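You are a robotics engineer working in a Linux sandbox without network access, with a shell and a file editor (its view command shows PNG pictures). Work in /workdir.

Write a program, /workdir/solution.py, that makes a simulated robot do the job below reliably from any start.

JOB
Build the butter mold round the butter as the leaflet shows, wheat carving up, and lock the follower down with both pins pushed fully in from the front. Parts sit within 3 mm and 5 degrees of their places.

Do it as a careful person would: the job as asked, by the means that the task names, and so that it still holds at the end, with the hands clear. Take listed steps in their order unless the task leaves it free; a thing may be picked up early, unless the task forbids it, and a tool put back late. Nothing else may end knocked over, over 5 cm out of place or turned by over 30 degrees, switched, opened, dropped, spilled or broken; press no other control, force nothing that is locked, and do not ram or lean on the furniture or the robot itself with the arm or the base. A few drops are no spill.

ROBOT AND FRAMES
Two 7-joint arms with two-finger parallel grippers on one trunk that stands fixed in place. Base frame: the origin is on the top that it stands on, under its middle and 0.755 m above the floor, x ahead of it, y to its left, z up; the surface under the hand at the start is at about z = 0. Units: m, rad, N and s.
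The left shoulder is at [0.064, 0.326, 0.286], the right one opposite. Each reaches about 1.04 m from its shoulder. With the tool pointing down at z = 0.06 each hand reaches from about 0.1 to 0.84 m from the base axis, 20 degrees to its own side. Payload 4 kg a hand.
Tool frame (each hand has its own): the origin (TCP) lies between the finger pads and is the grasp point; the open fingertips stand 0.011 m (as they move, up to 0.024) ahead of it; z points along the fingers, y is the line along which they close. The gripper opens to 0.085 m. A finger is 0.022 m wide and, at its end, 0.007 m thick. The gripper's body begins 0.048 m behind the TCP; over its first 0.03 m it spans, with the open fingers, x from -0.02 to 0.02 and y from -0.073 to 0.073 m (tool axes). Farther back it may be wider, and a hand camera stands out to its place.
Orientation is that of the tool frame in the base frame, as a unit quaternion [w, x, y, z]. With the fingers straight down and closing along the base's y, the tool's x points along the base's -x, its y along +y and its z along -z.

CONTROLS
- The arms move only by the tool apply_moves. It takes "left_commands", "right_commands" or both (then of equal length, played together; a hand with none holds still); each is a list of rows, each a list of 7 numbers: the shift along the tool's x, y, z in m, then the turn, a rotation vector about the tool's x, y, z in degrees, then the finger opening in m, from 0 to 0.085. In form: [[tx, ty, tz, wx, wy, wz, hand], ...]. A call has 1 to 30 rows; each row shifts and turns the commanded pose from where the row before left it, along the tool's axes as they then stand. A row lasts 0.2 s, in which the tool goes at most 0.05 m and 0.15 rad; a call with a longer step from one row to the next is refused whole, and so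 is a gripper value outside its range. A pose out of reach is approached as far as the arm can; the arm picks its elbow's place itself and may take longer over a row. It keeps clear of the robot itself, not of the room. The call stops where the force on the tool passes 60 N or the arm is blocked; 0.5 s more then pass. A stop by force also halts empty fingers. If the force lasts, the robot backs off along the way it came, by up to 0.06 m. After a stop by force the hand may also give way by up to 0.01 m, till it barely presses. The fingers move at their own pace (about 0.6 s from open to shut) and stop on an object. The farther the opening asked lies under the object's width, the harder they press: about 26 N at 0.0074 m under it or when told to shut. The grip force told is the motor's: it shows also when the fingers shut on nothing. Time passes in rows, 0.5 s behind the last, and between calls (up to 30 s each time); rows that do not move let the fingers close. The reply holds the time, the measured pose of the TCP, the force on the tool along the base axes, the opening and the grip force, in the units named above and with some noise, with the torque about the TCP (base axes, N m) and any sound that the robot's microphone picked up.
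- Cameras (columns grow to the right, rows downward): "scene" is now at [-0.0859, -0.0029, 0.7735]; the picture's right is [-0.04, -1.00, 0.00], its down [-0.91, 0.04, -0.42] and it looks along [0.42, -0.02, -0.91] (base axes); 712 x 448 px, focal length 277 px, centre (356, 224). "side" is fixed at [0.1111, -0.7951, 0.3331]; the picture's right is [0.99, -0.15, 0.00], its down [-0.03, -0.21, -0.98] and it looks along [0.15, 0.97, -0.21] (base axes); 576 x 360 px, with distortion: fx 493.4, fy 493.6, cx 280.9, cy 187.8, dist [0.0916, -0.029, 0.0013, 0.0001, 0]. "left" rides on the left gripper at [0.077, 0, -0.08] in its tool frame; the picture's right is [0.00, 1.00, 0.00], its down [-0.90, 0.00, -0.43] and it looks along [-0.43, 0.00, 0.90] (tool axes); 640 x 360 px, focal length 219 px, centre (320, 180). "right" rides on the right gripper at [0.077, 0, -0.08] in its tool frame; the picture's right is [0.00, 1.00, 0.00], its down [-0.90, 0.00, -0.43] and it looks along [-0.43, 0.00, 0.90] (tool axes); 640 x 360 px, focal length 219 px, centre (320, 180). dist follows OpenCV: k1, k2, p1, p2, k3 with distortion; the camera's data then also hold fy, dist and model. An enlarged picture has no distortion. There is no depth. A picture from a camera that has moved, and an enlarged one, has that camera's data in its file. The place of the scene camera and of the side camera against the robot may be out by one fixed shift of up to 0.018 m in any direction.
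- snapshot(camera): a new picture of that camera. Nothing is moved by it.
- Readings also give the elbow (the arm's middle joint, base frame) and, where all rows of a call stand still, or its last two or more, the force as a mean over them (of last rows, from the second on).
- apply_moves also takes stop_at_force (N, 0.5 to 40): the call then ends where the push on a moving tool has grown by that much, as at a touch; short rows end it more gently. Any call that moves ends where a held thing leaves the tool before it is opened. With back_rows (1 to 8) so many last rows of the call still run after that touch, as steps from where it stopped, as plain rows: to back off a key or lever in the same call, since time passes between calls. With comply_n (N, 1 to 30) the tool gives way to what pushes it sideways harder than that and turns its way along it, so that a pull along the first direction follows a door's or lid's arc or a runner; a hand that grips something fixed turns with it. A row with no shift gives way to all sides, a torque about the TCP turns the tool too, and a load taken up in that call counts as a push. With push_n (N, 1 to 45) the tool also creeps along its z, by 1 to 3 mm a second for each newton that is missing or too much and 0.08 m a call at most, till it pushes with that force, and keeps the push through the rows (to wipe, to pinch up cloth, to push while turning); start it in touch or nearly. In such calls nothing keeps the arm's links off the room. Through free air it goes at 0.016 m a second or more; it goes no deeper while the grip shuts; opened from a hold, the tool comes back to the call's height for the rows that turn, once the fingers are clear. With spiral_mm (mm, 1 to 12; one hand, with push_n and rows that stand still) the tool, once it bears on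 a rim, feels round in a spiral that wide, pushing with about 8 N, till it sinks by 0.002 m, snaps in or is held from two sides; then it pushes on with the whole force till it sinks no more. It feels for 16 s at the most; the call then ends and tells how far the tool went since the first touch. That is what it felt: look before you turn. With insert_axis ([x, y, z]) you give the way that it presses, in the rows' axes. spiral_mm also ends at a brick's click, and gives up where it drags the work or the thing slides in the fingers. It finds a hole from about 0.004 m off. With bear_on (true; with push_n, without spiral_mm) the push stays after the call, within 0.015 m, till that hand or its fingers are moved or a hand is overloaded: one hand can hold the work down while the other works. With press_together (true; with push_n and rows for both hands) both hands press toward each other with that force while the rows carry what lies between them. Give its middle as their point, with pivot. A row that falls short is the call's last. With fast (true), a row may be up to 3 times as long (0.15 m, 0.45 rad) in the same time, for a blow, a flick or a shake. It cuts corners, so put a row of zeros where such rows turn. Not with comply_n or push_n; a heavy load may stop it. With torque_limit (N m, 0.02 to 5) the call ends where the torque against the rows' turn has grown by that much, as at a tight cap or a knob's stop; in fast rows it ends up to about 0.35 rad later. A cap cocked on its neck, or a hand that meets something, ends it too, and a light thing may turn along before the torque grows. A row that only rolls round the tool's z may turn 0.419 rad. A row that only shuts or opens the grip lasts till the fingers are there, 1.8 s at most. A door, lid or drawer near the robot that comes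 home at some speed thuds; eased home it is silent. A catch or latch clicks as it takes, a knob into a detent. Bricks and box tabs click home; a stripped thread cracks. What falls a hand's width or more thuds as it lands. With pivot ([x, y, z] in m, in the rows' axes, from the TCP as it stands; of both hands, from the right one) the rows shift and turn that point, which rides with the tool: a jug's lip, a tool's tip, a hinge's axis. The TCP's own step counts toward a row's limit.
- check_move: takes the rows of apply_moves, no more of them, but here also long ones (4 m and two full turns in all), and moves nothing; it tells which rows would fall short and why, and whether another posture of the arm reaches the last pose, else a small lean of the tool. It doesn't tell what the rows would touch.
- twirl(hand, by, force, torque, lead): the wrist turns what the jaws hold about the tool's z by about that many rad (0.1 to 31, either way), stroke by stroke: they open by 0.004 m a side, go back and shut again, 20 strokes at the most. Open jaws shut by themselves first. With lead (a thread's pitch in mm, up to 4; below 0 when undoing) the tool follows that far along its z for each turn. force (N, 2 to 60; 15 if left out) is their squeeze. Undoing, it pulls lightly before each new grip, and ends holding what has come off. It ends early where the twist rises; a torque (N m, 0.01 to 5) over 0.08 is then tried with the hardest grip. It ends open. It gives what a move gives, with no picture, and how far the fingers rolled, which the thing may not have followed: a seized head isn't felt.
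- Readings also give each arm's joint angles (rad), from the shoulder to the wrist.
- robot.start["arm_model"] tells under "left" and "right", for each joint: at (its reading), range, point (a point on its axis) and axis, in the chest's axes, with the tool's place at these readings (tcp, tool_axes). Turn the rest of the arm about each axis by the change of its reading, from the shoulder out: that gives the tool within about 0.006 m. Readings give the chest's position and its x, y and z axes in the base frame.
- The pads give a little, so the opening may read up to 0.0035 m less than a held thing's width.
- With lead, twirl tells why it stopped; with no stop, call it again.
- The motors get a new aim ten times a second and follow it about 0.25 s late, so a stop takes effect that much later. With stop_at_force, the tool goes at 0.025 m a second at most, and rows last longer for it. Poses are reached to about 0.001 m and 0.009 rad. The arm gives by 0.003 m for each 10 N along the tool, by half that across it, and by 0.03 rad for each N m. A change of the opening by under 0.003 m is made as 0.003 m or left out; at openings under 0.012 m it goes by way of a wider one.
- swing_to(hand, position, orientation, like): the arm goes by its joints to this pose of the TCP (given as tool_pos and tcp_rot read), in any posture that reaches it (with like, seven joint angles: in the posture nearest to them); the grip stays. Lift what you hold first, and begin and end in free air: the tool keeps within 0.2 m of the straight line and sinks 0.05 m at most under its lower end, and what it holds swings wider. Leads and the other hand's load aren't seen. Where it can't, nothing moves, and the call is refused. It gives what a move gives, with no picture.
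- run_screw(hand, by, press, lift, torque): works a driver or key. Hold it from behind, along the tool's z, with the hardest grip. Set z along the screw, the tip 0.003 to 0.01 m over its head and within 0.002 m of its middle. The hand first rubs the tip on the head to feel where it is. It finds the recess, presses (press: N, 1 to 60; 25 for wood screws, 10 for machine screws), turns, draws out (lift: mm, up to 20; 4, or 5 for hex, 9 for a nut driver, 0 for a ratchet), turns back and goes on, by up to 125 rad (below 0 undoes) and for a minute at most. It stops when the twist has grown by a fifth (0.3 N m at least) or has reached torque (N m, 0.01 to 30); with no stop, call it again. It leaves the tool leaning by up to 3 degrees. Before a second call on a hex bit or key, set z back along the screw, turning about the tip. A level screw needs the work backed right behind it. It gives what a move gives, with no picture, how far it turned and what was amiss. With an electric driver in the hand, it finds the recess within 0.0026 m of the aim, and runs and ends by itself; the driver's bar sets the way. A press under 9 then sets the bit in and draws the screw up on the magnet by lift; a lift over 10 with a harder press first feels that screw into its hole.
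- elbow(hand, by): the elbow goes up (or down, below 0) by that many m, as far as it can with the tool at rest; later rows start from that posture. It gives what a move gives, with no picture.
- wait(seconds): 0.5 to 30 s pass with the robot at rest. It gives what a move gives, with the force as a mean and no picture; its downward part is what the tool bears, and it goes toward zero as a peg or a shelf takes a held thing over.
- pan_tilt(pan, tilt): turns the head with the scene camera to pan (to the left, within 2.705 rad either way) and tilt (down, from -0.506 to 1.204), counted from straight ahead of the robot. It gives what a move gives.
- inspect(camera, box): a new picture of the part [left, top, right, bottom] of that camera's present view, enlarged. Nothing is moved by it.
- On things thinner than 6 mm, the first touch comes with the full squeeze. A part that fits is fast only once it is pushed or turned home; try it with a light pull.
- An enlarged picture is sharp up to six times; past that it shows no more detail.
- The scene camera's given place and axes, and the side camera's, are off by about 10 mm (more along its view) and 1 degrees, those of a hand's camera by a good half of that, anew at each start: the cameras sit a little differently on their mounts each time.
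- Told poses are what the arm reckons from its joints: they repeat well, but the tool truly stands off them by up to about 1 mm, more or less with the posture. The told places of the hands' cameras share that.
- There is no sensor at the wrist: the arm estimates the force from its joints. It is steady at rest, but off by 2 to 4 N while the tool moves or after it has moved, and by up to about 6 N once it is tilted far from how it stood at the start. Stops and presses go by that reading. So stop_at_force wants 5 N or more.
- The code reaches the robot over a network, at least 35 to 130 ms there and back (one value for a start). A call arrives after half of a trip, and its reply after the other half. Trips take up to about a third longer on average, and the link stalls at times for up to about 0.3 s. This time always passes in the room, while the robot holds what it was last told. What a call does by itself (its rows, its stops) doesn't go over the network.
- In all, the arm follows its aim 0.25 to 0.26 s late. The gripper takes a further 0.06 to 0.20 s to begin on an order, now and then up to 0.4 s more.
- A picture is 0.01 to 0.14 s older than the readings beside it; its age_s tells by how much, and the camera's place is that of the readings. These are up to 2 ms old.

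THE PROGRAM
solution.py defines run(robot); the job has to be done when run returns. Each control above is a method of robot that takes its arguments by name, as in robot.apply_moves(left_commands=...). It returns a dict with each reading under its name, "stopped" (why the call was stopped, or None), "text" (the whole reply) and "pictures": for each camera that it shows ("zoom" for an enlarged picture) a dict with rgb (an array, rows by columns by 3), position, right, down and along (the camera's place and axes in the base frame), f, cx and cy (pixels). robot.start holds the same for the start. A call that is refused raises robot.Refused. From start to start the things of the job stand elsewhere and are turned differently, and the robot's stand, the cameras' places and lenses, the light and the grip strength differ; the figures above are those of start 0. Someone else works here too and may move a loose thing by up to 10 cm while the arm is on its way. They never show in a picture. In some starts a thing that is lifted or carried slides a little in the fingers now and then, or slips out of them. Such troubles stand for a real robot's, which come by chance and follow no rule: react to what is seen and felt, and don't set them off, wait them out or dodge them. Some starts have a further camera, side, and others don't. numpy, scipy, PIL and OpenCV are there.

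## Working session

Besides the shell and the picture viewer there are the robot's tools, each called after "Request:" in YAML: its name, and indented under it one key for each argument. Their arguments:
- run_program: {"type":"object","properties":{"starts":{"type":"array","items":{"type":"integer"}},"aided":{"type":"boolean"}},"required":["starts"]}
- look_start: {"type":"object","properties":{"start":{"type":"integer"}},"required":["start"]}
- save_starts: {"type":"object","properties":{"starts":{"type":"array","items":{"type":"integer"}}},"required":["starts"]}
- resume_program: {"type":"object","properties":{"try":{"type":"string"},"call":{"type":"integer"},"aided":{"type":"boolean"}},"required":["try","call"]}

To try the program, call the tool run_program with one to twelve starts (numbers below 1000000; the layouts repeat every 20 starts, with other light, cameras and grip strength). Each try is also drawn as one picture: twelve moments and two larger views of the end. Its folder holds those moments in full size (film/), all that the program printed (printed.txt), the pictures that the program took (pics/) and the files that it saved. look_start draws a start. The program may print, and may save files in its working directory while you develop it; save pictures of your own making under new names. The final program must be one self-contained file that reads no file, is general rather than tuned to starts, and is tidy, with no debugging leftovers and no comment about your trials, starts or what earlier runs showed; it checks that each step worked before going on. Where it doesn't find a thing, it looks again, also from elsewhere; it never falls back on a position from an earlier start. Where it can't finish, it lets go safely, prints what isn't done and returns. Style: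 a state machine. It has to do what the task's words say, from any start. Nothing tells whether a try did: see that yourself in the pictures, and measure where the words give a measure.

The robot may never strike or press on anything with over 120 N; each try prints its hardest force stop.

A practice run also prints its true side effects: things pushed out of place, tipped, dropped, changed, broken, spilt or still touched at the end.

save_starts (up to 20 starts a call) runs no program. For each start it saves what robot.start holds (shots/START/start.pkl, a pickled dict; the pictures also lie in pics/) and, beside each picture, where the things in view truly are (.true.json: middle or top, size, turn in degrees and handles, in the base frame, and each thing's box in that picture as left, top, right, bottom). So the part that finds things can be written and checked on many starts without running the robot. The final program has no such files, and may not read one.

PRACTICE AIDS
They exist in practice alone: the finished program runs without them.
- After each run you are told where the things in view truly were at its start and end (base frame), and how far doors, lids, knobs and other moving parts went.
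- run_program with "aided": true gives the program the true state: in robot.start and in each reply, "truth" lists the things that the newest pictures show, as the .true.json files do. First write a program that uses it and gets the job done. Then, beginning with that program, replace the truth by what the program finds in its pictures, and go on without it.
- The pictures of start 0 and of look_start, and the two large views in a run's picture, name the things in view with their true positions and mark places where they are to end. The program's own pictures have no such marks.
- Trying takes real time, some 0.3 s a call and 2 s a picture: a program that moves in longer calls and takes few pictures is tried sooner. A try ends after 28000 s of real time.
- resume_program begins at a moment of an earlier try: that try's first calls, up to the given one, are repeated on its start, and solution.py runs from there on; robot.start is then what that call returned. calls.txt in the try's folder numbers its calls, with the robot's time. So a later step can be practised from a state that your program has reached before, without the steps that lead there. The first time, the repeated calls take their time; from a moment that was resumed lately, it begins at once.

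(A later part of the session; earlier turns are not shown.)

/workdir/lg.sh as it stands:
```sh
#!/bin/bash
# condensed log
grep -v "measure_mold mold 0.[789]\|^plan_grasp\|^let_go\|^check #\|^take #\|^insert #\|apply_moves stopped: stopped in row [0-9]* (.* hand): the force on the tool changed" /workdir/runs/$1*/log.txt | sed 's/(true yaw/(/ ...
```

```bash
cd /workdir && cat src/a_geom.py src/b_vision.py
```

```text
import itertools
from dataclasses import dataclass

import cv2
import numpy as np
from scipy.optimize import least_squares
from scipy.spatial.transform import Rotation

MM = 0.001


# ---------------------------------------------------------------- poses (4 x 4 matrices)

def unit(v):
    v = np.asarray(v, float)
    return v / np.maximum(np.linalg.norm(v, axis=-1, keepdims=True), 1e-12)


def frame(position=(0, 0, 0), rotation=np.eye(3)):
    pose = np.eye(4)
    pose[:3, :3], pose[:3, 3] = rotation, position
    return pose


def shift(x=0.0, y=0.0, z=0.0):
    return frame((x, y, z))


def turn(axis, degrees):
    return frame(rotation=Rotation.from_euler(axis, degrees, degrees=True).as_matrix())


def twist(v):
    """The pose for a shift v[:3] and a rotation vector v[3:]."""
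    return frame(v[:3], Rotation.from_rotvec(v[3:]).as_matrix())


def untwist(pose):
    return np.r_[pose[:3, 3], Rotation.from_matrix(pose[:3, :3]).as_rotvec()]


def inv(pose):
    return frame(-pose[:3, :3].T @ pose[:3, 3], pose[:3, :3].T)


def apply(pose, points):
    return np.asarray(points) @ pose[:3, :3].T + pose[:3, 3]


def at_height(pose, z):
    return shift(z=z - pose[2, 3]) @ pose


def apart(a, b):
    """Distance (m) and angle (degrees) between two poses."""
    step = untwist(inv(a) @ b)
    return np.linalg.norm(step[:3]), np.degrees(np.linalg.norm(step[3:]))


def spread(x, y, z, about_x, about_y, about_z):
    """An uncertainty of a pose, given in mm and degrees."""
    return np.r_[np.array([x, y, z]) * MM, np.radians([about_x, about_y, about_z])]


DOWN = turn('y', 180)
HALF_TURN = turn('z', 180)


# ---------------------------------------------------------------- shapes (given in mm)

def box_grid(boxes):
    """Boxes (x0, x1, y0, y1, z0, z1) in mm as an array of ranges in m."""
    return np.sort(np.array(boxes, float).reshape(-1, 3, 2), axis=-1) * MM


def mirrored(box, axis):
    other = list(box)
    other[2 * axis:2 * axis + 2] = -box[2 * axis + 1], -box[2 * axis]
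    return [box, tuple(other)]


def carve(solid, cuts=()):
    """Cut boxes out of a box. Gives what is left as boxes, and its outer edges."""
    boxes = box_grid([solid, *cuts])
    grid = [np.unique(boxes[:, axis]) for axis in range(3)]
    middles = np.stack(np.meshgrid(*[(g[1:] + g[:-1]) / 2 for g in grid], indexing='ij'), -1)
    within = [((middles > box[:, 0]) & (middles < box[:, 1])).all(-1) for box in boxes]
    full = within[0] & (np.sum(within, axis=0) == 1)
    cells = [[grid[axis][i:i + 2] for axis, i in enumerate(cell)] for cell in np.argwhere(full)]
    edges = []
    for a in range(3):
        b, c = (a + 1) % 3, (a + 2) % 3
        filled = np.pad(full, 1).transpose(a, b, c)[1:-1].astype(int)
        around = filled[:, 1:, 1:] + filled[:, :-1, 1:] + filled[:, 1:, :-1] + filled[:, :-1, :-1]
        for j, k in itertools.product(range(len(grid[b])), range(len(grid[c]))):
            for ends in np.flatnonzero(np.diff(np.r_[0, around[:, j, k] == 1, 0])).reshape(-1, 2):
                edge = np.zeros((2, 3))
                edge[:, a], edge[:, b], edge[:, c] = grid[a][ends], grid[b][j], grid[c][k]
                edges.append(edge)
    return np.array(cells), np.array(edges)


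def circle(middle, axis, radius, sides=24):
    """The corners of a circle, the first one twice."""
    u = unit(np.cross(axis, [0.3, 0.5, 0.8]))
    angles = np.linspace(0, 2 * np.pi, sides + 1)[:, None]
    return middle + radius * (np.cos(angles) * u + np.sin(angles) * np.cross(unit(axis), u))


def chain(corners):
    """The edges from each corner to the next."""
    return list(zip(corners[:-1], corners[1:]))


def cloud(boxes, step=0.006):
    """Points on the edges and faces of boxes."""
    points = []
    for box in boxes:
        lines = [np.linspace(low, high, 2 + int((high - low) / step)) for low, high in box]
        grid = np.stack(np.meshgrid(*lines, indexing='ij'), -1).reshape(-1, 3)
        points.append(grid[(np.isclose(grid, box[:, 0]) | np.isclose(grid, box[:, 1])).any(1)])
    return np.vstack(points)


def hidden(points, eye, boxes):
    """Which points have one of the boxes between them and the eye."""
    rays = eye - points
    length = np.linalg.norm(rays, axis=1, keepdims=True)
    rays = np.where(np.abs(rays) < 1e-9, 1e-9, rays) / length
    crossings = (boxes[None] - points[:, None, :, None]) / rays[:, None, :, None]
    enters, leaves = crossings.min(-1).max(-1), crossings.max(-1).min(-1)
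    return ((leaves > np.maximum(enters, 0.6 * MM) + 1e-5) & (enters < length)).any(1)


def clearance(points, solids):
    """The least distance from points to solids, each a pose and boxes; below 0 if inside."""
    least = np.inf
    for pose, boxes in solids:
        local = apply(inv(pose), points)
        near = ((local > boxes[..., 0].min(0) - 0.02) & (local < boxes[..., 1].max(0) + 0.02)).all(1)
        out = np.abs(local[near, None] - boxes.mean(-1)) - np.diff(boxes)[..., 0] / 2
        distance = np.linalg.norm(np.maximum(out, 0), axis=-1) + np.minimum(out.max(-1), 0)
        least = min(least, distance.min(initial=0.02))
    return least


class Shape:
    """A thing as boxes within it, boxes around it (its bulk), and its straight and curved edges."""

    def __init__(self, boxes, edges=(), curved=lambda eye: [], bulk=None):
        self.boxes, self.edges, self.curved = boxes, np.reshape(edges, (-1, 2, 3)), curved
        self.bulk = boxes if bulk is None else box_grid(bulk)
        self.corners = cloud(self.bulk, 1.0)
        inner = boxes.mean(-1, keepdims=True) + 0.7 * (boxes - boxes.mean(-1, keepdims=True))
        self.core = cloud(inner, 0.008)

    def outline(self, eye, step=2.5 * MM):
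        """Points on the edges in sight from the eye, and the edges' directions there."""
        edges = np.vstack([self.edges, np.reshape(self.curved(eye), (-1, 2, 3))])
        runs = edges[:, 1] - edges[:, 0]
        counts = np.maximum(1, (np.linalg.norm(runs, axis=1) / step).astype(int))
        which = np.repeat(np.arange(len(edges)), counts)
        shares = np.concatenate([np.arange(1, n + 1) / (n + 1) for n in counts])
        points = edges[which, 0] + shares[:, None] * runs[which]
        seen = ~hidden(points, eye, self.boxes)
        return points[seen], unit(runs[which])[seen]


def flanks(eye, a, b, radius_a, radius_b):
    """The two lines that bound a cylinder or cone from a to b, seen from the eye."""
    side = unit(np.cross(b - a, a - eye))
    return [(a + s * radius_a * side, b + s * radius_b * side) for s in (1, -1)]


def slab_shape():
    grooves = mirrored((27.4, 40.8, -90.9, 90.9, -8, 0), 0) + mirrored((-54.9, 54.9, 50.5, 63.8, -8, 0), 1)
    boxes, edges = carve((-66, 66, -105, 105, -26, 0), grooves)
    return Shape(boxes, edges[(edges[..., 2] == 0).all(1)])


def butter_shape():
    radius = 4 * MM
    (core,), edges = carve((-43.5, 43.5, -21, 21, 4, 18))

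    def curved(eye):
        lines = [(a, line) for a, b in edges for line in flanks(eye, a, b, radius, radius)]
        return [line for a, line in lines if ((line[0] - a) * (a - core.mean(-1)) > -1e-12).all()]

    return Shape(box_grid([(-46, 46, -23.5, 23.5, 1.5, 20.5)]), curved=curved, bulk=[(-47.5, 47.5, -25, 25, 0, 22)])


def follower_shape():
    plate, edges = carve((-50.5, 50.5, -27.5, 27.5, 0, 10))
    foot, stem_low, stem_high, knob_low, knob_high = np.outer([10, 16, 30, 37, 48], [0, 0, MM])
    knob = np.vstack([circle(middle, foot, 7 * MM, 36) for middle in (knob_low, knob_high)])

    def curved(eye):
        outward = circle(0, knob.mean(0) - eye, 5 * MM, 36)
        return (chain(knob[(outward @ knob.T).argmax(1)] + outward)
                + flanks(eye, stem_low, stem_high, 7.5 * MM, 7.5 * MM))

    within = box_grid([(-5, 5, -5, 5, 10, 36), (-10.5, 10.5, -5, 5, 36, 49), (-5, 5, -10.5, 10.5, 36, 49)])
    return Shape(np.vstack([plate, within]), [*edges, *chain(circle(foot, foot, 10.3 * MM))], curved,
                 bulk=[(-50.5, 50.5, -27.5, 27.5, 0, 10), (-12, 12, -12, 12, 10, 54)])


def pin_shape():
    end, neck, taper, tip = np.outer([-54, -34, 48, 54], [MM, 0, 0])
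    head, shaft, point = 7.7 * MM, 2.8 * MM, 1.3 * MM

    def curved(eye):
        return (flanks(eye, end, neck, head, head) + flanks(eye, neck, taper, shaft, shaft)
                + flanks(eye, taper, tip, shaft, point))

    within = box_grid([(-54, -34, -5.4, 5.4, -5.4, 5.4), (-34, 49, -1.9, 1.9, -1.9, 1.9), (49, 54, -0.9, 0.9, -0.9, 0.9)])
    rims = chain(circle(end, tip, head)) + chain(circle(neck, tip, head)) + chain(circle(tip, tip, point, 12))
    return Shape(within, rims, curved, bulk=[(-54, -34, -8, 8, -8, 8), (-34, 54, -3, 3, -3, 3)])


def joined(outlined, others):
    """One shape from (pose, shape) pairs that stand square to each other; the others only hide edges."""
    boxes = [np.sort(apply(pose, shape.boxes.swapaxes(1, 2)).swapaxes(1, 2)) for pose, shape in outlined + others]
    return Shape(np.vstack(boxes), np.vstack([apply(pose, shape.edges) for pose, shape in outlined]))


SLAB_SHAPE = slab_shape()
BLOCK_SHAPE = Shape(*carve((-50, 50, -27, 27, 0, 12)))
SHORT_SHAPE = Shape(*carve((-54, 54, -6, 6, 0, 68), mirrored((27.4, 40.6, -6, 6, 34, 68), 0)))
LONG_SHAPE = Shape(*carve((-90, 90, -6, 6, 0, 68), mirrored((50.5, 63.9, -6, 6, 0, 34.5), 0)))
BUTTER_SHAPE, FOLLOWER_SHAPE, PIN_SHAPE = butter_shape(), follower_shape(), pin_shape()


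# ---------------------------------------------------------------- pictures

# Brightness and two colour differences; the latter weigh more, as shadows and gloss barely change them.
OPPONENT = np.array([[0.4, 0.4, 0.4], [2, -2, 0], [0, 2, -2]], np.float32).T


def tint_of(colours):
    """A colour without its brightness: log of red over green, and of green over blue."""
    return -np.diff(np.log(colours + 0.02), axis=-1)


class View:
    """A picture with its camera's pose; `mount` corrects the told pose, in the camera's axes."""

    def __init__(self, picture, mount=np.eye(4), covers=(), grey=(0.0, 0.0)):
        axes = np.stack([picture['right'], picture['down'], picture['along']], 1)
        self.pose = frame(picture['position'], Rotation.from_matrix(axes).as_matrix()) @ mount
        self.f, self.centre = picture['f'], np.array([picture['cx'], picture['cy']]) - 0.5
        self.image = cv2.GaussianBlur(picture['rgb'].astype(np.float32) / 255, (0, 0), 0.7)
        self.covers, self.grey = list(covers), grey

    @property
    def eye(self):
        return self.pose[:3, 3]

    def pixels(self, local):
        return self.centre + self.f * local[..., :2] / np.maximum(local[..., 2:], 1e-4)

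    def project(self, points):
        return self.pixels((points - self.eye) @ self.pose[:3, :3])

    def sample(self, pixels, image=None):
        flat = np.clip(pixels, -9999, 9999).astype(np.float32).reshape(len(pixels), -1, 2)
        values = cv2.remap(self.image if image is None else image, flat[..., 0], flat[..., 1],
                           cv2.INTER_LINEAR, borderMode=cv2.BORDER_REPLICATE)
        return values.reshape(*pixels.shape[:-1], -1)

    def in_frame(self, pixels):
        return ((pixels > 3) & (pixels < np.array(self.image.shape[1::-1]) - 4)).all(-1)

    def shows(self, points, solids=()):
        """Which points lie in the picture with nothing known in front of them."""
        shown = self.in_frame(self.project(points))
        for pose, boxes in [*self.covers, *solids]:
            if shown.any():
                shown[shown] = ~hidden(apply(inv(pose), points[shown]), apply(inv(pose), self.eye), boxes)
        return shown

    def outline(self, shape, pose, solids=()):
        """The shape's edge points that should show: their places, directions and normals in the picture."""
        points, ways = shape.outline(apply(inv(pose), self.eye))
        shown = self.shows(apply(pose, points), solids)
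        points, ways = points[shown], ways[shown]
        along = unit(self.project(apply(pose, points + 1e-4 * ways)) - self.project(apply(pose, points)))
        return points, ways, along[:, ::-1] * [1, -1]

    def pixels_per_m(self, pose):
        return self.f / np.linalg.norm(pose[:3, 3] - self.eye)

    def likeness(self, colours, tint):
        """How well colours match a tint (0 to 1), allowing for the camera's cast and for paler or deeper shades."""
        if tint is None:
            return np.ones(colours.shape[:-1])
        seen = tint_of(colours) - self.grey
        depth = np.clip(seen @ tint / np.dot(tint, tint), 0.6, 1.5)
        return np.exp(-0.5 * (((seen - depth[..., None] * tint) / 0.08) ** 2).sum(-1))

    def nearest_edges(self, pixels, normals, reach):
        """Look for an edge along each normal: how far off it lies, and how clear it is (0 to 1)."""
        offsets = np.arange(-np.ceil(reach) - 2, np.ceil(reach) + 3)
        across = offsets[:, None, None] * normals[:, None, None]
        along = np.arange(-2, 3)[:, None] * (normals[:, ::-1] * [1, -1])[:, None, None]
        profile = self.sample(pixels[:, None, None] + across + along).mean(2)
        slope = np.linalg.norm((profile[:, 2:] - profile[:, :-2]) @ OPPONENT, axis=-1) / 2
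        contrast = (slope / (0.1 + profile[:, 1:-1].mean(-1)))[:, 1:-1]
        before, peak, after = slope[:, :-2], slope[:, 1:-1], slope[:, 2:]
        places = offsets[2:-2] + 0.5 * (before - after) / np.minimum(before - 2 * peak + after, -1e-9)
        merit = ((peak > before) & (peak >= after) & (contrast > 0.012)) * np.sqrt(contrast)
        merit *= np.exp(-0.5 * np.minimum((places / (0.6 * reach)) ** 2, 50))
        best = np.arange(len(pixels)), merit.argmax(1)
        return np.clip(places[best], -reach - 1, reach + 1), (merit[best] > 0) * np.minimum(contrast[best] / 0.05, 1)


def fit(shape, pose, views, doubt, reach, solids=(), mount_doubt=np.zeros(6)):
    """Move a shape onto the edges in the pictures, from up to `reach` (m) away.

    `doubt` and `mount_doubt` say how far the shape, and the views' common camera on its mount,
    may be off. Gives the shape's pose and corrects the views.
    """
    scale = np.r_[doubt, mount_doubt]
    free = np.flatnonzero(scale)
    cameras, state = [view.pose for view in views], np.zeros(12)

    def placed(values):
        return pose @ twist(values[:6] * scale[:6]), twist(values[6:] * scale[6:])

    for width in np.geomspace(reach, 0.8 * MM, 6):
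        current, matches = placed(state)[0], []
        for view, camera in zip(views, cameras):
            points, _, normals = view.outline(shape, current, solids)
            if len(points) > 4:
                span = np.clip(width * view.pixels_per_m(current), 2.5, 40)
                pixels = view.project(apply(current, points))
                offsets, clear = view.nearest_edges(pixels, normals, span)
                matches.append((view, inv(camera), points, normals, pixels + offsets[:, None] * normals, clear, span))
        if not matches:
            break
        clear = np.concatenate([match[5] for match in matches])
        spans = np.concatenate([np.full(len(match[2]), match[6]) for match in matches])

        def misses(values):
            thing, mount = placed(values)
            return np.concatenate([
                ((found - view.pixels(apply(inv(mount) @ camera @ thing, points))) * normals).sum(1)
                for view, camera, points, normals, found, _, _ in matches])

        miss = misses(state)
        slopes = np.stack([(miss - misses(state + 1e-3 * np.eye(12)[k])) / 1e-3 for k in free], 1)
        for softness in (0.6, 0.4, 0.25, 0.2, 0.2):
            weights = clear / (1 + (miss / (softness * spans)) ** 2) ** 2 / (0.5 * spans) ** 2
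            step = np.linalg.solve(slopes.T @ (slopes * weights[:, None]) + np.eye(len(free)),
                                   slopes.T @ (weights * miss) - state[free])
            state[free] += step
            miss = miss - slopes @ step
        for view, camera in zip(views, cameras):
            view.pose = camera @ placed(state)[1]
    return placed(state)[0]


def support(shape, pose, views, solids=()):
    """How well the pictures bear out the shape's edges (0 to 1), in each of its three directions."""
    totals, counts = np.zeros(3), np.zeros(3)
    for view in views:
        points, ways, normals = view.outline(shape, pose, solids)
        if len(points):
            span = max(1.2, 0.8 * MM * view.pixels_per_m(pose))
            offsets, clear = view.nearest_edges(view.project(apply(pose, points)), normals, span)
            totals += np.bincount(np.abs(ways).argmax(1), clear * np.exp(-0.5 * (offsets / span) ** 2), 3)
            counts += np.bincount(np.abs(ways).argmax(1), minlength=3)
    if counts.sum() < 20:
        return 0.0
    return np.exp(np.average(np.log((totals + 0.5) / (counts + 0.5)), weights=np.sqrt(counts)))


def spot(view, plan, height, tint, middle, extent, count):
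    """The likeliest places, around a middle, of a level outline of that height and tint.

    The outline is a row of rectangles (x of the middle, length, width), in mm.
    """
    cell, plan = 1.5 * MM, np.array(plan) * MM
    radius = np.hypot(np.abs(plan[:, 0]) + plan[:, 1] / 2, plan[:, 2] / 2).max()
    xs, ys = (np.arange(-half - radius, half + radius, cell) for half in extent)
    grid = np.stack(np.meshgrid(middle[0] + xs, middle[1] + ys, [height], indexing='ij'), -1)[:, :, 0]
    pixels = view.project(grid)
    blur = max(0.3, 0.4 * cell * view.pixels_per_m(shift(*middle[:2], height)))
    level = view.sample(pixels, cv2.GaussianBlur(view.image, (0, 0), blur))
    shown = view.in_frame(pixels).astype(np.float32)
    tinted = (view.likeness(level, tint) * shown).astype(np.float32)
    slopes = np.stack(np.gradient(level @ OPPONENT, axis=(0, 1))) * (shown / (0.1 + level.mean(-1)))[..., None]
    tensor = np.einsum('ixyc,jxyc->ijxy', slopes, slopes)
    reach = int(radius / cell) + 2
    cells = np.stack(np.mgrid[-reach:reach + 1, -reach:reach + 1], -1)[:, :, None] * cell

    def mean_over(image, masks):
        means = [cv2.filter2D(image, -1, (mask / mask.sum()).astype(np.float32), borderType=cv2.BORDER_CONSTANT)
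                 for mask in np.moveaxis(masks, -1, 0)]
        return np.mean(means, axis=0)

    yaws, scores = np.arange(0, 360 if plan[:, 0].any() else 180, 3), []
    for yaw in yaws:
        axes = turn('z', yaw)[:2, :2].astype(np.float32)
        beyond = np.abs(cells @ axes - plan[:, :2] * [1, 0]) - plan[:, 1:] / 2
        steep = np.sqrt(np.abs(np.einsum('ia,ja,ijxy->axy', axes, axes, tensor)))
        score = mean_over(tinted, (beyond < 0).all(-1))
        for a in (0, 1):
            lines = cv2.dilate(np.clip((steep[a] - steep[1 - a]) / 0.08, 0, 1), np.ones((3, 3)))
            score *= 0.15 + mean_over(lines, (np.abs(beyond[..., a]) < 0.75 * cell) & (beyond[..., 1 - a] < 0))
        scores.append(score)
    best, turns, places = np.max(scores, 0), yaws[np.argmax(scores, 0)], []
    least = 0.3 * best.max()
    while len(places) < count and best.max() > least:
        i, j = np.unravel_index(best.argmax(), best.shape)
        places.append(shift(*grid[i, j, :2]) @ turn('z', turns[i, j]))
        best[max(0, i - 6):i + 7, max(0, j - 6):j + 7] = 0
    return places


def belief(shape, tint, pose, views, solids=()):
    """How sure it is (0 to 1) that a thing of that shape and tint is at that pose."""
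    points, likeness = apply(pose, shape.core), []
    for view in views:
        shown = view.shows(points, solids)
        if shown.any():
            likeness += list(view.likeness(view.sample(view.project(points[shown])), tint))
    return support(shape, pose, views, solids) * min(1.0, np.sum(likeness) / max(len(likeness), 10) / 0.7)
```

```bash
cd /workdir && cat src/c_kit.py src/d_robot.py src/z_dev.py
```

```text
# ---------------------------------------------------------------- the kit and the leaflet's steps

BOARD_TOP, SLAB_TOP = 12 * MM, 38 * MM


@dataclass(eq=False)
class Rest:
    """A way to lie on level ground: the poses over the ground, and the outline at its height."""
    poses: list
    plan: list
    top: float


@dataclass(eq=False)
class Kind:
    """A kind of part. Its origin is the middle of its underside (of a pin: of its axis), x along its length."""
    name: str
    shape: Shape
    tint: tuple
    rests: list
    width: float = 0.0          # where it is gripped
    tips: float = 0.0           # the height of the fingertips on it
    offsets: tuple = (0,)       # where along its length it may be gripped, mm
    hover: float = 0.0          # how far over its place it is lined up
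    press: float = 0.0          # how far past its place it is lowered, to feel the seat


def upright(length, width, top):
    return Rest([np.eye(4)], [(0, length, width)], top * MM)


SLAB = Kind('slab', SLAB_SHAPE, None, [Rest([shift(z=26 * MM)], [(0, 132, 210), (0, 55, 101)], 26 * MM)])
BLOCK = Kind('wheat block', BLOCK_SHAPE, (0.32, 0.38), [upright(100, 54, 12)], width=0.054, tips=0.002,
             offsets=(0, 12, -12, 24, -24, 33, -33), hover=0.016, press=0.003)
SHORT = Kind('end wall', SHORT_SHAPE, (0.50, 0.28), [upright(108, 12, 68)], width=0.012, tips=0.036,
             hover=0.018, press=0.003)
LONG = Kind('side wall', LONG_SHAPE, (0.20, 0.25), [upright(180, 12, 68)], width=0.012, tips=0.042,
            offsets=(0, 20, -20), hover=0.076, press=0.003)
BUTTER = Kind('butter', BUTTER_SHAPE, (0.13, 0.46), [upright(93, 48, 20)], width=0.050, tips=0.003,
              offsets=(0, 10, -10, 20, -20), hover=0.056, press=-0.001)
FOLLOWER = Kind('follower', FOLLOWER_SHAPE, (0.50, 0.28), [upright(101, 55, 10)], width=0.024, tips=0.024,
                hover=0.034, press=-0.001)
PIN_CRADLED, PIN_LYING = shift(z=0.018), shift(z=0.006) @ turn('y', 3.5)
PIN = Kind('pin', PIN_SHAPE, (0.20, 0.50), [Rest([PIN_CRADLED, PIN_LYING], [(-44, 20, 16), (10, 88, 6)], 0.014)],
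           width=0.016, tips=-0.009, offsets=(-50,), hover=0.045)


@dataclass(eq=False)
class Step:
    """A part and its place, in the axes of the slab's top (x away from the robot)."""
    name: str
    kind: Kind
    place: np.ndarray


ACROSS = turn('z', 90)
STEPS = [
    Step('the wheat block', BLOCK, ACROSS),
    Step('the right end wall', SHORT, shift(0, -0.057, -0.008)),
    Step('the left end wall', SHORT, shift(0, 0.057, -0.008)),
    Step('the butter', BUTTER, shift(z=0.012) @ ACROSS),
    Step('the back wall', LONG, shift(0.034, 0, -0.008) @ ACROSS),
    Step('the front wall', LONG, shift(-0.034, 0, -0.008) @ ACROSS),
    Step('the follower', FOLLOWER, shift(z=0.034) @ ACROSS),
    Step('the left pin', PIN, shift(-0.006, 0.031, 0.049)),
    Step('the right pin', PIN, shift(-0.006, -0.031, 0.049)),
]
PIN_TRAVEL = 0.094      # from the tip just before the front wall to the head against it


def mold_of(steps):
    """The slab with the parts of these steps in their places."""
    walls = [(step.place, step.kind.shape) for step in steps if step.kind in (SHORT, LONG)]
    others = [(step.place, step.kind.shape) for step in steps if step.kind not in (SHORT, LONG)]
    return Kind('mold', joined([(np.eye(4), SLAB_SHAPE), *walls], others), None, SLAB.rests)


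# ---------------------------------------------------------------- the robot

OPEN = 0.085
WRIST = 0.31            # from the TCP back to the wrist
FRONT_LANE = 0.20       # sideways travel keeps this far ahead of the trunk


def fingertip(opening):
    """How far the fingertips stand ahead of the TCP."""
    return np.sqrt(0.0575 ** 2 - (opening / 2 - 0.0057) ** 2) - 0.0335


def finger_boxes(opening):
    tip, pad = fingertip(opening) / MM, opening / 2 / MM
    half = [(-11, 11, pad, pad + 8, tip - 12, tip), (-11, 11, pad, pad + 13, tip - 40, tip - 8),
            (-14, 14, pad, pad + 22, tip - 58, tip - 36), (-8, 8, pad, pad + 33, tip - 62, tip - 42),
            (-8, 8, pad, pad / 2 + 53, tip - 80, tip - 58), (-8, 8, 10, 69, -95, tip - 75),
            (-20, 20, 0, pad + 14, -85, tip - 45)]
    return box_grid([box for side in half for box in mirrored(side, 1)])


def hand_boxes(opening):
    body_and_camera = box_grid([(-40, 40, -43, 43, -310, -85), (40, 100, -46, 46, -115, -78)])
    return np.vstack([finger_boxes(opening), body_and_camera])


def heading(tool):
    """The tool's turn about the vertical, in degrees."""
    r = tool[:3, :3] @ DOWN[:3, :3].T
    return np.degrees(np.arctan2(r[1, 0] - r[0, 1], r[0, 0] + r[1, 1]))


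def route(start, end, height):
    """Waypoints from one pose to another: up to a height, across in front of the trunk, and down."""
    high = [at_height(pose, max(height, pose[2, 3])) for pose in (start, end)]
    ahead = [shift(x=max(0.0, FRONT_LANE - pose[0, 3])) @ pose for pose in high]
    return [high[0], *ahead, high[1], end]


class Camera:
    """A camera, with what has been learnt of its mount and its colour cast."""

    def __init__(self, rig, name):
        self.rig, self.name, self.mount, self.grey = rig, name, np.eye(4), (0.0, 0.1)
        self.whole = View(rig.robot.start['pictures'][name])

    def pose(self):
        return self.whole.pose

    def covers(self):
        return [(arm.pose, (finger_boxes if arm.name == self.name else hand_boxes)(arm.width)) for arm in self.rig.arms]

    def look(self, points=None):
        """A new picture; enlarged, where points are given, so that it just holds them."""
        size = np.array(self.whole.image.shape[1::-1])
        share = 1.0
        if points is not None:
            pixels = np.clip(self.whole.pixels(apply(inv(self.pose() @ self.mount), points)), 0, size)
            share = max(0.2, ((np.ptp(pixels, axis=0) + 12) / size).max())
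        if share > 0.8:
            picture = self.rig.robot.snapshot(camera=self.name)['pictures'][self.name]
        else:
            corner = np.clip((pixels.min(0) + pixels.max(0) - share * size) / 2, 0, (1 - share) * size)
            box = [int(round(v)) for v in (*corner, *(corner + share * size))]
            picture = self.rig.robot.inspect(camera=self.name, box=box)['pictures']['zoom']
        return View(picture, self.mount, self.covers(), self.grey)

    def learn_grey(self, slab, views):
        """Take the colour cast from the grey slab."""
        points = apply(slab, SLAB_SHAPE.core)
        colours = np.vstack([view.sample(view.project(points))[view.shows(points)] for view in views])
        self.grey = np.median(tint_of(colours), axis=0)
        for view in views:
            view.grey = self.grey


class HandCamera(Camera):
    def __init__(self, arm):
        super().__init__(arm.rig, arm.name)
        self.arm, self.on_tool = arm, inv(arm.pose) @ self.whole.pose

    def pose(self):
        return self.arm.pose @ self.on_tool

    def facing(self, eye, target):
        """The tool's pose that has this camera at the eye, under the hand, looking at the target."""
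        along = unit(np.subtract(target, eye))
        right = unit(np.cross([0, 0, 1], along))
        return frame(eye, np.stack([right, np.cross(along, right), along], 1)) @ inv(self.on_tool)


class Arm:
    """Moves one arm through poses in the base frame. `aim` follows the robot's commanded pose."""

    def __init__(self, rig, name):
        self.rig, self.name, self.side = rig, name, 1 if name == 'left' else -1
        self.shoulder = np.array([0.06, 0.33 * self.side, 0.286])
        self.aim, self.opening = self.pose, OPEN
        self.camera = HandCamera(self)
        self.parking = self.camera.facing((0.31, 0.57 * self.side, 0.36), (0.27, 0, 0))

    def read(self, key):
        return self.rig.readings[f'{self.name}_{key}']

    @property
    def pose(self):
        return frame(self.read('tool_pos'), Rotation.from_quat(np.roll(self.read('tcp_rot'), -1)).as_matrix())

    @property
    def width(self):
        return self.read('width')

    def azimuth(self, tool):
        x, y, _ = apply(tool, [0, 0, -WRIST]) - self.shoulder
        return np.degrees(np.arctan2(y, x))

    def winding(self, tool, near=165):
        """The tool's heading, counted so that the last joint can follow it."""
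        middle = self.azimuth(tool) + self.side * near
        return middle + (heading(tool) - middle + 180) % 360 - 180

    def ease(self, tool):
        """1 for a pose well within reach, 0 for one at its edge."""
        stretch = np.linalg.norm(apply(tool, [0, 0, -WRIST]) - self.shoulder)
        wound = self.side * (self.winding(tool) - self.azimuth(tool))
        return min((stretch - 0.245) / 0.05, (0.73 - stretch) / 0.1, (wound - 10) / 40, (345 - wound) / 40, 1)

    def path(self, targets, step, twist_step):
        poses = [self.aim]
        start = self.winding(self.aim, 180 - np.degrees(self.read('joint angles')[6]))
        for target in targets:
            origin, end = poses[-1], self.winding(target)
            upright_a, upright_b = (turn('z', -yaw) @ frame(rotation=pose[:3, :3])
                                    for yaw, pose in ((start, origin), (end, target)))
            lean, run = untwist(inv(upright_a) @ upright_b), target[:3, 3] - origin[:3, 3]
            angle = np.radians(abs(end - start)) + np.linalg.norm(lean)
            count = int(np.ceil(max(np.linalg.norm(run) / step, angle / twist_step) - 1e-6))
            poses += [shift(*origin[:3, 3] + t * run) @ turn('z', start + t * (end - start)) @ upright_a @ twist(t * lean)
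                      for t in np.linspace(0, 1, count + 1)[1:]]
            start = end
        return poses

    def rows(self, poses):
        steps = [untwist(inv(a) @ b) for a, b in zip(poses, poses[1:])]
        return [[*map(float, step[:3]), *map(float, np.degrees(step[3:])), self.opening] for step in steps]

    def reaches(self, *targets):
        poses = self.path(targets, 0.4, 0.8)
        try:
            reply = self.rig.robot.check_move(**{f'{self.name}_commands': self.rows([*poses, poses[-1]])})
        except self.rig.robot.Refused:
            return False
        return 'fall short' not in reply['text']

    def command(self, rows, **options):
        self.rig.readings = self.rig.robot.apply_moves(**{f'{self.name}_commands': rows}, **options)
        return self.rig.readings['stopped']

    def move(self, *targets, opening=None, step=0.035, guard=None):
        """Go through the targets; with a guard (N), only up to a touch. Tells whether it got there."""
        if opening is not None:
            self.opening = float(opening)
        poses = self.path(targets, step, 0.14)
        rows = self.rows([*poses, poses[-1]])
        for first in range(0, len(rows), 30):
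            if self.command(rows[first:first + 30], **({'stop_at_force': guard} if guard else {})):
                self.aim = self.pose
                return False
        distance, angle = apart(poses[-1], self.pose)
        arrived = distance < 2 * MM and angle < 1.2
        if guard:
            self.aim = poses[-1]
        else:
            self.aim = poses[-1] @ twist(0.4 * untwist(inv(poses[-1]) @ self.pose)) if arrived else self.pose
        return arrived

    def travel(self, *targets, **options):
        """Move through free air, and once more to the last target if the arm ends beside it."""
        return self.move(*targets, **options) or (
            not self.rig.readings['stopped'] and apart(self.aim, targets[-1])[0] < 0.02 and self.move(targets[-1]))

    def grip(self, opening):
        self.opening = float(opening)
        self.command(self.rows([self.aim, self.aim]))

    def pinch(self, width):
        """Close on a soft thing, by short strokes that reach a little deeper each time, until it is just held."""
        for depth in (-0.7, 0.1, 0.7, 1.0, 1.2, 1.3, 1.4, 1.5, 1.7, 2.0, 2.4, 3.0, 3.7, 4.5, 5.3):
            opening = width - depth * MM
            self.grip(opening + 3.4 * MM)
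            self.grip(opening)
            if self.read('gripper_force') >= 2.0:
                return

    def park(self, height):
        """Stand aside with the open hand, in the posture from which the whole board is in reach."""
        if apart(self.pose, self.parking)[0] > 5 * MM:
            self.move(*route(self.aim, self.parking, height))
        joints = self.read('joint angles')
        if joints[1] < 0 or joints[5] < 0 or apart(self.pose, self.parking)[0] > 5 * MM:
            if self.pose[2, 3] < 0.24:
                self.move(at_height(self.aim, 0.26))
            self.rig.readings = self.rig.robot.swing_to(
                hand=self.name, position=self.parking[:3, 3].tolist(), like=[-1.0, 0.5, 0.0, 1.3, 0.0, 1.5, 0.0],
                orientation=np.roll(Rotation.from_matrix(self.parking[:3, :3]).as_quat(), 1).tolist())
            self.aim = self.pose
        if self.opening != OPEN:
            self.grip(OPEN)


class Rig:
    def __init__(self, robot):
        self.robot, self.readings = robot, robot.start
        self.arms = [Arm(self, 'left'), Arm(self, 'right')]
        self.scene = Camera(self, 'scene')

    def other(self, arm):
        return self.arms[arm is self.arms[0]]

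    def turn_head(self, pan, tilt):
        self.readings = self.robot.pan_tilt(pan=pan, tilt=tilt)
        self.scene.whole = View(self.robot.snapshot(camera='scene')['pictures']['scene'])


# ---- development logging
import pickle, time, os
np.set_printoptions(precision=1, suppress=True, linewidth=220)
K6 = np.array([1e3, 1e3, 1e3, 57.296, 57.296, 57.296])
LOG = open('log.txt', 'w', buffering=1); TRUTH = {}; COUNT = [0]
def log(*a): print(*a, file=LOG)
KEY = {'wheat': BLOCK, 'short': SHORT, 'long': LONG, 'worked': BUTTER, 'follower': FOLLOWER, 'pin': PIN, 'slab': SLAB}
class Spy:
    def __init__(s, robot): s.robot = robot; s.start = robot.start; s.Refused = robot.Refused; s.n = 0; s.last = {}
    def __getattr__(s, name):
        def call(**kw):
            s.n += 1
            try: r = getattr(s.robot, name)(**kw)
            except s.Refused as e: log('    REFUSED', name, e); raise
            if name == 'check_move' and 'fall short' in r['text']: log('    check:', r['text'][:150])
            if r.get('stopped'): log(f'    #{s.n} {name} stopped:', r['stopped'][:95])
            if name == 'swing_to': log('    swing', kw['hand'], s.last.get(kw['hand'] + '_joint angles'), '->', r[kw['hand'] + '_joint angles'])
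            if 'clock' in r:
                s.last = r
                ex = [l for l in r['text'].split('\n') if not l.startswith(('stopped', 'left', 'right', 'chest', 'head', 'clock'))]
                if ex: log(f'    #{s.n} text', str(ex)[:200])
            if r.get('truth') and r.get('pictures'):
                t = r['truth']; t = t['things'] if isinstance(t, dict) else t
                for k, kind in KEY.items():
                    new = [u for u in t if k in u['name']]
                    if new: TRUTH[kind] = new
            return r
        return call
def versus(kind, pose):
    if kind.name == 'mold': kind = SLAB
    if kind not in TRUTH: return ''
    b = kind.shape.corners; c = apply(pose, (b.min(0) + b.max(0)) / 2)
    if kind is SLAB: c = c + [0, 0, 0.003]
    t = min(TRUTH[kind], key=lambda t: np.linalg.norm(t['centre'] - c))
    return f"err {(c - t['centre']) * 1000} (true yaw {t['yaw']} tilt {t['tilt']})"
def ptxt(pose):
    e = Rotation.from_matrix(pose[:3, :3]).as_euler('ZYX', degrees=True)
    return f'{pose[:3, 3] * 1000} {e}'
def pack(v): return dict(png=cv2.imencode('.png', v.raw)[1], pose=v.pose, f=v.f, centre=v.centre, covers=v.covers, grey=v.grey)
_vinit = View.__init__
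def vinit(s, picture, *a, **k): _vinit(s, picture, *a, **k); s.raw = picture['rgb']
View.__init__ = vinit
_best = best_fit
def best_fit(kind, guesses, views, doubt, reach, solids=()):
    import sys
    who = sys._getframe(1).f_code.co_name; sure, pose = _best(kind, guesses, views, doubt, reach, solids)
    if who != 'search' and (who != 'still_there' or sure < 0.65):
        COUNT[0] += 1
        log(f'    [{COUNT[0]}] {who} {kind.name} {sure:.2f}', [round(float(belief(kind.shape, kind.tint, pose, [v], solids)), 2) for v in views] if len(views) > 1 else '', ptxt(pose), versus(kind, pose))
        if who not in ('measure_mold', 'still_there') or sure < 0.6:
            pickle.dump(dict(kind=kind.name, guesses=guesses, views=[pack(v) for v in views], doubt=doubt, reach=reach, solids=solids, pose=pose, truth=TRUTH.get(kind)), open(f'fit{COUNT[0]}.pkl', 'wb'))
    return sure, pose
_search = search
def search(kind, view, middle, extent, *a, **k):
    found = _search(kind, view, middle, extent, *a, **k)
    if kind is not SLAB or not found or found[0][0] < 0.75:
        log('    search', kind.name, extent[0], [(round(float(s), 2), *(p[:3, 3] * 1000).round().astype(int).tolist()) for s, p in found[:4]])
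    return found
_pinch = Arm.pinch
def pinch(s, w): _pinch(s, w); log('    pinch', round(s.opening * 1000, 2), s.width, s.read('gripper_force'))
Arm.pinch = pinch
_move = Arm.move
def move(s, *t, **k):
    ok = _move(s, *t, **k)
    if not ok or k.get('guard'): log('    move', s.name, ok, 'off', (s.pose[:3, 3] - t[-1][:3, 3]) * 1000, round(apart(s.pose, t[-1])[1], 1), s.read('force'), s.read('joint angles') if not k.get('guard') else '')
    return ok
Arm.move = move
KINDS = {k.name: k for k in (SLAB, BLOCK, SHORT, LONG, BUTTER, FOLLOWER, PIN)}
def cams(job): return (job.rig.scene, *(a.camera for a in job.rig.arms))
def save(job, spy):
    start = {k: v for k, v in dict(spy.start).items() if k != 'pictures'}; start['pictures'] = {k: dict(v) for k, v in spy.start['pictures'].items()}
    return dict(n=spy.n, start=start, readings={k: v for k, v in job.rig.readings.items() if k != 'pictures'}, cams=[(c.mount, c.grey, c.whole.pose) for c in cams(job)], arms=[(a.aim, a.opening) for a in job.rig.arms],
                slab=job.slab, placed={STEPS.index(k): v for k, v in job.placed.items()}, loose=[(p.kind.name, p.pose) for p in job.loose])
def restore(job, st):
    job.rig.readings = st['readings']; job.slab = st['slab']; job.placed = {STEPS[k]: v for k, v in st['placed'].items()}; job.mold = mold_of(job.placed)
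    job.loose = [Part(KINDS[k], p) for k, p in st['loose']]
    for c, v in zip(cams(job), st['cams']): c.mount, c.grey, c.whole.pose = v
    for a, v in zip(job.rig.arms, st['arms']): a.aim, a.opening = v
RESUME = None
def run(robot):
    spy = Spy(robot); t0 = time.time(); trail = []
    if RESUME:
        st = pickle.load(open(RESUME, 'rb')); spy.start = st['start']; job = Job(spy); restore(job, st); spy.n = st['n']
    else: job = Job(spy)
    for name in STATES:
        def wrap(f=getattr(job, name), name=name):
            trail.append(name)
            if name == 'next_step': pickle.dump(save(job, spy), open(f'state{spy.n}.pkl', 'wb')); return f()
            log(f"{name} #{spy.n} t={job.rig.readings['clock']} real={time.time() - t0:.0f}", job.step.name if job.step and name == 'find_part' else '',
                job.grasp.name if name == 'approach' else '', (ptxt(job.part.pose), versus(job.part.kind, job.part.pose)) if name == 'take' else '',
                (job.grasp.arm.width, job.grasp.arm.read('gripper_force')) if name in ('carry', 'insert', 'dropped') else '')
            return f()
        setattr(job, name, wrap)
    if RESUME: job.prepare = job.next_step
    job.run()
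    for c in (job.rig.scene, *(a.camera for a in job.rig.arms)): log(c.name, untwist(c.mount) * K6, np.array(c.grey) * 100)
    for s, p in job.placed.items(): log(s.name, untwist(inv(nearest_twin(s.kind, s.place, p)) @ p) * K6)
    print({n: trail.count(n) for n in ('find_part', 'approach', 'carry', 'dropped', 'put_back', 'push_pin')}, round(time.time() - t0))
STATES = [n for n in 'next_step prepare find_slab find_part plan_grasp approach take carry dropped insert put_back let_go check push_pin finish turn_over'.split() if hasattr(Job, n)]
```

```bash
cd /workdir && sed -n 345,365p src/e_job.py; ./lg.sh 024_start30 170 | awk '/find_part.*the right pin/{f=1} f' | grep -v resting_fit | head -120; ls runs/024_start30 | grep -v fit | head -30
```

```text
                source = self.part.pose @ variant
                taking = clearance(apply(source, points), obstacles)
                for (pose, putting), arm in itertools.product(places, self.rig.arms):
                    room, tools = min(taking, putting), (source @ hold, self.slab @ pose @ hold)
                    ease = min(arm.ease(shift(z=z) @ tool) for tool in tools for z in (0, 0.08))
                    if room > -1 * MM and ease > -0.4:
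                        cost = (turn_cost + variant_cost + abs(offset) * 0.01 - 250 * min(room, 4 * MM) - ease
                                + 0.001 * abs(arm.winding(tools[0]) - arm.winding(tools[1])))
                        yield cost, Grasp(arm, variant, hold, pose, (arm.name, offset, lean, yaw, v))

    def plan_grasp(self):
        self.count_try()
        options = sorted(self.grasps(), key=lambda option: option[0] + 0.7 * self.failed_grasps.count(option[1].name))
        for _, self.grasp in options[:25]:
            arm, tool = self.grasp.arm, self.taking()
            there = self.way(arm.aim, self.viewpoint()) + [at_height(tool, self.viewpoint()[2, 3]), tool]
            if arm.reaches(*there, *self.carrying(tool), *self.lining_up()):
                return self.approach
        self.loose.remove(self.part)
        return self.find_part

find_part #408 t=738.7 real=696 the right pin 
 check: left hand would fall short: row 6, 7, 8 (row 6: the arm would meet the other arm; short by 0.008 m and 0.0 rad; another posture of the arm reaches the
 check: left hand would fall short: row 4, 5, 6, 7, 8, 9 (row 4: the arm would meet the other arm; short by 0.004 m and 0.0 rad; another posture of the arm re
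 check: left hand would fall short: row 10, 11, 12, 13 (row 10: the arm would meet the other arm; short by 0.011 m and 0.0 rad; another posture of the arm rea
 check: left hand would fall short: row 8, 9, 10, 11, 12, 13, 14 (row 8: the arm would meet the other arm; short by 0.045 m and 0.0 rad; another posture of th
approach #417 t=748.7 real=706 ('left', -50, 20, 180, 2) 
 search pin 0.03 [(0.78, 182, -321, 20), (0.64, 201, -316, 29)]
 move left True off [0.8 -0.5 0.3] 0.3 [2.4, -0.4, -0.9] 
 [406] take pin 0.88 [184.9 -315.8 30.7] [1.2 -2.4 -0.] err [-1.1 -0.8 0.7] ( -90.0 tilt 90)
carry #424 t=762.5 real=716 (0.016, 26.2)
 [408] measure_hold pin 0.71 [0.82, 0.58] [116.5 -101.8 132.9] [-0.1 0.4 0.2] err [0.5 -0.8 -0.1] ( -91.0 tilt 92)
 [409] measure_hold pin 0.71 [0.82, 0.58] [116.5 -101.8 132.9] [-0.1 0.4 0.2] err [0.5 -0.8 -0.1] ( -91.0 tilt 92)
 [410] measure_mold mold 0.62 [217.5 -72. 38.4] [-0.1 -0.1 0.1] err [2.5 -2. 0.4] ( -90.0 tilt 0)
 search mold 0.12 []
 [421] measure_hold pin 0.73 [0.81, 0.49] [117.7 -103.5 88.6] [-0.3 -1.6 0.3] err [1.7 -0.5 1.6] ( -91.0 tilt 92)
 [422] measure_hold pin 0.73 [0.81, 0.49] [117.7 -103.5 88.6] [-0.3 -1.6 0.3] err [1.7 -0.5 1.6] ( -91.0 tilt 92)
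 move left False off [-68.8 0.4 0.7] 0.2 [2.4, -1.3, 0.2] 
 [424] measure_hold pin 0.80 [0.84, 0.66] [118. -103.2 86.9] [0.3 1.1 0.1] err [2. -1.2 -0.1] ( -90.0 tilt 90)
 move left True off [-0.2 0.3 -1.4] 0.1 [0.8, -0.9, 0.1] 
 [426] check pin 0.49 [0.53, 0.43] [192.8 -101.5 85.7] [0.1 -0.4 0.1] err [2.8 -0.5 -0.3] ( -89.0 tilt 87)
find_part #444 t=795.4 real=758 the right pin 
 move left False off [-0.5 1.3 -1.6] 0.3 [1.6, -0.8, -1.0] [-0.204, 0.284, 0.873, 1.695, -0.428, 1.794, -0.372]
 search pin 0.22 []
 search pin 0.22 []
 search pin 0.22 [(0.51, 174, -73, 56)]
find_part #449 t=805.3 real=829 the right pin 
 search pin 0.22 []
 search pin 0.22 []
 search pin 0.22 []
 search pin 0.22 [(0.72, 162, -165, 44), (0.7, 164, -155, 44), (0.69, 134, -217, 6), (0.65, 144, -194, 18)]
approach #456 t=931.9 real=941 ('left', -50, 0, 180, 0) 
 search pin 0.03 []
find_part #458 t=937.2 real=946 the right pin 
 search pin 0.22 []
 search pin 0.22 []
 search pin 0.22 []
 search pin 0.22 [(0.77, 162, -166, 44), (0.75, 141, -206, 17), (0.63, 132, -207, 8), (0.61, 165, -156, 45)]
approach #467 t=1019.9 real=1052 ('left', -50, 0, 180, 0) 
 search pin 0.03 []
find_part #469 t=1025.5 real=1056 the right pin 
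 search pin 0.22 []
 search pin 0.22 []
 search pin 0.22 []
 search pin 0.22 [(0.76, 162, -166, 45), (0.68, 133, -222, 6), (0.67, 164, -156, 45), (0.58, 144, -196, 18)]
 check: left hand would fall short: row 6, 7, 8 (row 6: the arm would meet the robot's body; short by 0.008 m and 0.0 rad; another posture of the arm reaches 
 check: left hand would fall short: row 10, 11, 12 (row 10: the arm would meet the robot's body; short by 0.008 m and 0.0 rad; another posture of the arm reac
 check: left hand would fall short: row 6, 7, 8 (row 6: the arm would meet the robot's body; short by 0.006 m and 0.0 rad; another posture of the arm reaches 
 check: left hand would fall short: row 7, 8, 9 (row 7: the arm would meet the robot's body; short by 0.006 m and 0.0 rad; another posture of the arm reaches 
approach #482 t=1109.5 real=1168 ('left', -50, 0, 0, 2) 
 move left False off [-1.5 0.5 1.3] 0.2 [3.9, -0.6, -0.5] [0.841, 0.513, -0.675, 1.995, 0.185, 0.358, 1.775]
 search pin 0.03 []
find_part #486 t=1121.3 real=1176 the right pin 
 search pin 0.22 []
 search pin 0.22 []
 search pin 0.22 [(0.53, 172, -68, 57)]
find_part #491 t=1134.2 real=1246 the right pin 
 search pin 0.22 []
 search pin 0.22 []
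 search pin 0.22 []
 search pin 0.22 [(0.69, 141, -206, 17), (0.64, 131, -220, 7), (0.61, 164, -156, 45), (0.55, 132, -208, 7)]
 search pin 0.22 []
 search pin 0.22 [(0.65, 139, -82, 5)]
 move left False off [-1.2 0.7 -2.5] 0.2 [2.4, -2.8, 0.0] [-0.176, 0.295, 0.918, 1.7, -0.435, 1.801, -0.347]
approach #504 t=1304.4 real=1419 ('left', -50, 0, 0, 0) 
 search pin 0.03 []
find_part #507 t=1314.5 real=1426 the right pin 
 search pin 0.22 []
 search pin 0.22 []
 search pin 0.22 []
 search pin 0.22 [(0.73, 162, -166, 45), (0.63, 164, -156, 45), (0.61, 131, -219, 7), (0.58, 141, -195, 18)]
 search pin 0.22 []
 search pin 0.22 [(0.66, 140, -82, 6)]
 search pin 0.22 [(0.59, 156, -83, 57), (0.52, 125, -38, 5)]
approach #527 t=1477.4 real=1633 ('left', -50, 0, 0, 0) 
 search pin 0.03 []
find_part #530 t=1487.1 real=1639 the right pin 
 move left False off [2. -0.7 -0.9] 0.2 [3.6, -4.2, -1.2] [-0.169, 0.293, 0.916, 1.693, -0.438, 1.803, -0.36]
 search pin 0.22 []
 search pin 0.22 []
 search pin 0.22 []
 search pin 0.22 [(0.76, 141, -205, 18), (0.75, 162, -166, 44), (0.7, 164, -156, 44), (0.64, 145, -197, 19)]
 search pin 0.22 []
 search pin 0.22 [(0.62, 140, -82, 6)]
 search pin 0.22 [(0.88, 94, -52, 17)]
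 search pin 0.22 [(0.74, 113, -121, 6)]
 check: left hand would fall short: row 7 (row 7: the arm would meet the other arm; short by 0.036 m and 0.0 rad; another posture of the arm reaches the last 
approach #554 t=1676.2 real=1886 ('left', -50, 0, 0, 0) 
 search pin 0.03 []
find_part #557 t=1686.5 real=1893 the right pin 
 search pin 0.22 []
 search pin 0.22 []
 search pin 0.22 []
 search pin 0.22 [(0.75, 141, -205, 17), (0.71, 131, -220, 7), (0.68, 130, -208, 6), (0.6, 164, -156, 45)]
 search pin 0.22 []
 search pin 0.22 [(0.71, 138, -82, 5)]
 search pin 0.22 []
 search pin 0.22 [(0.66, 115, -118, 7)]
 search pin 0.22 [(0.65, 131, -196, 6), (0.65, 138, -190, 18), (0.64, 141, -181, 19), (0.63, 163, -143, 44)]
 move right False off [-3.3 12.2 -1.2] 1.4 [3.0, 2.6, 0.6] [-3.065, -0.637, -1.538, 1.681, -0.578, 2.051, 0.12]
 swing right [-3.065, -0.637, -1.538, 1.681, -0.578, 2.051, 0.12] -> [-0.613, 0.225, 0.325, 1.684, -0.367, 1.73, -0.52]
approach #584 t=1899.0 real=2161 ('left', -50, 0, 180, 0) 
 search pin 0.03 []
find_part #586 t=1904.3 real=2166 the right pin 
 search pin 0.22 []
 search pin 0.22 []
 search pin 0.22 []
 search pin 0.22 [(0.78, 162, -166, 44), (0.77, 165, -156, 45), (0.72, 142, -204, 18), (0.68, 133, -222, 6)]
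 search pin 0.22 []
 search pin 0.22 [(0.72, 139, -82, 5)]
 search pin 0.22 [(0.69, 118, -21, 17), (0.67, 137, -45, 43), (0.53, 108, -10, 4)]
scene [-12.2 -4.9 31.8 0.4 -0.4 -0.5] [3.4 11.3]
left [4.4 5.2 -3.1 0.4 0.2 -0.] [-0. 9.3]
right [-3.6 -1.5 9.6 -0.6 -0.6 0.7] [1.6 9.4]
the wheat block [0.2 -0.1 0.1 0.3 0.1 0.3]
the right end wall [-0.3 1. 0. 0.8 0.1 0.2]
the left end wall [-0.4 0.2 0.1 -0.5 -0. -0.]
the butter [1.8 -0.2 0.5 0.1 -0. -0.3]
the back wall [0.1 -0.2 0.8 0.2 -0.3 0.1]
the front wall [0.6 -0.2 -0. -0.1 0.1 -0.]
the follower [0.1 -1.6 -0.8 -2.4 -0.3 0.1]
calls.txt
film
film.png
log.txt
pics
printed.txt
solution.py
state114.pkl
state142.pkl
state287.pkl
state318.pkl
state34.pkl
state345.pkl
state372.pkl
state408.pkl
state87.pkl
```

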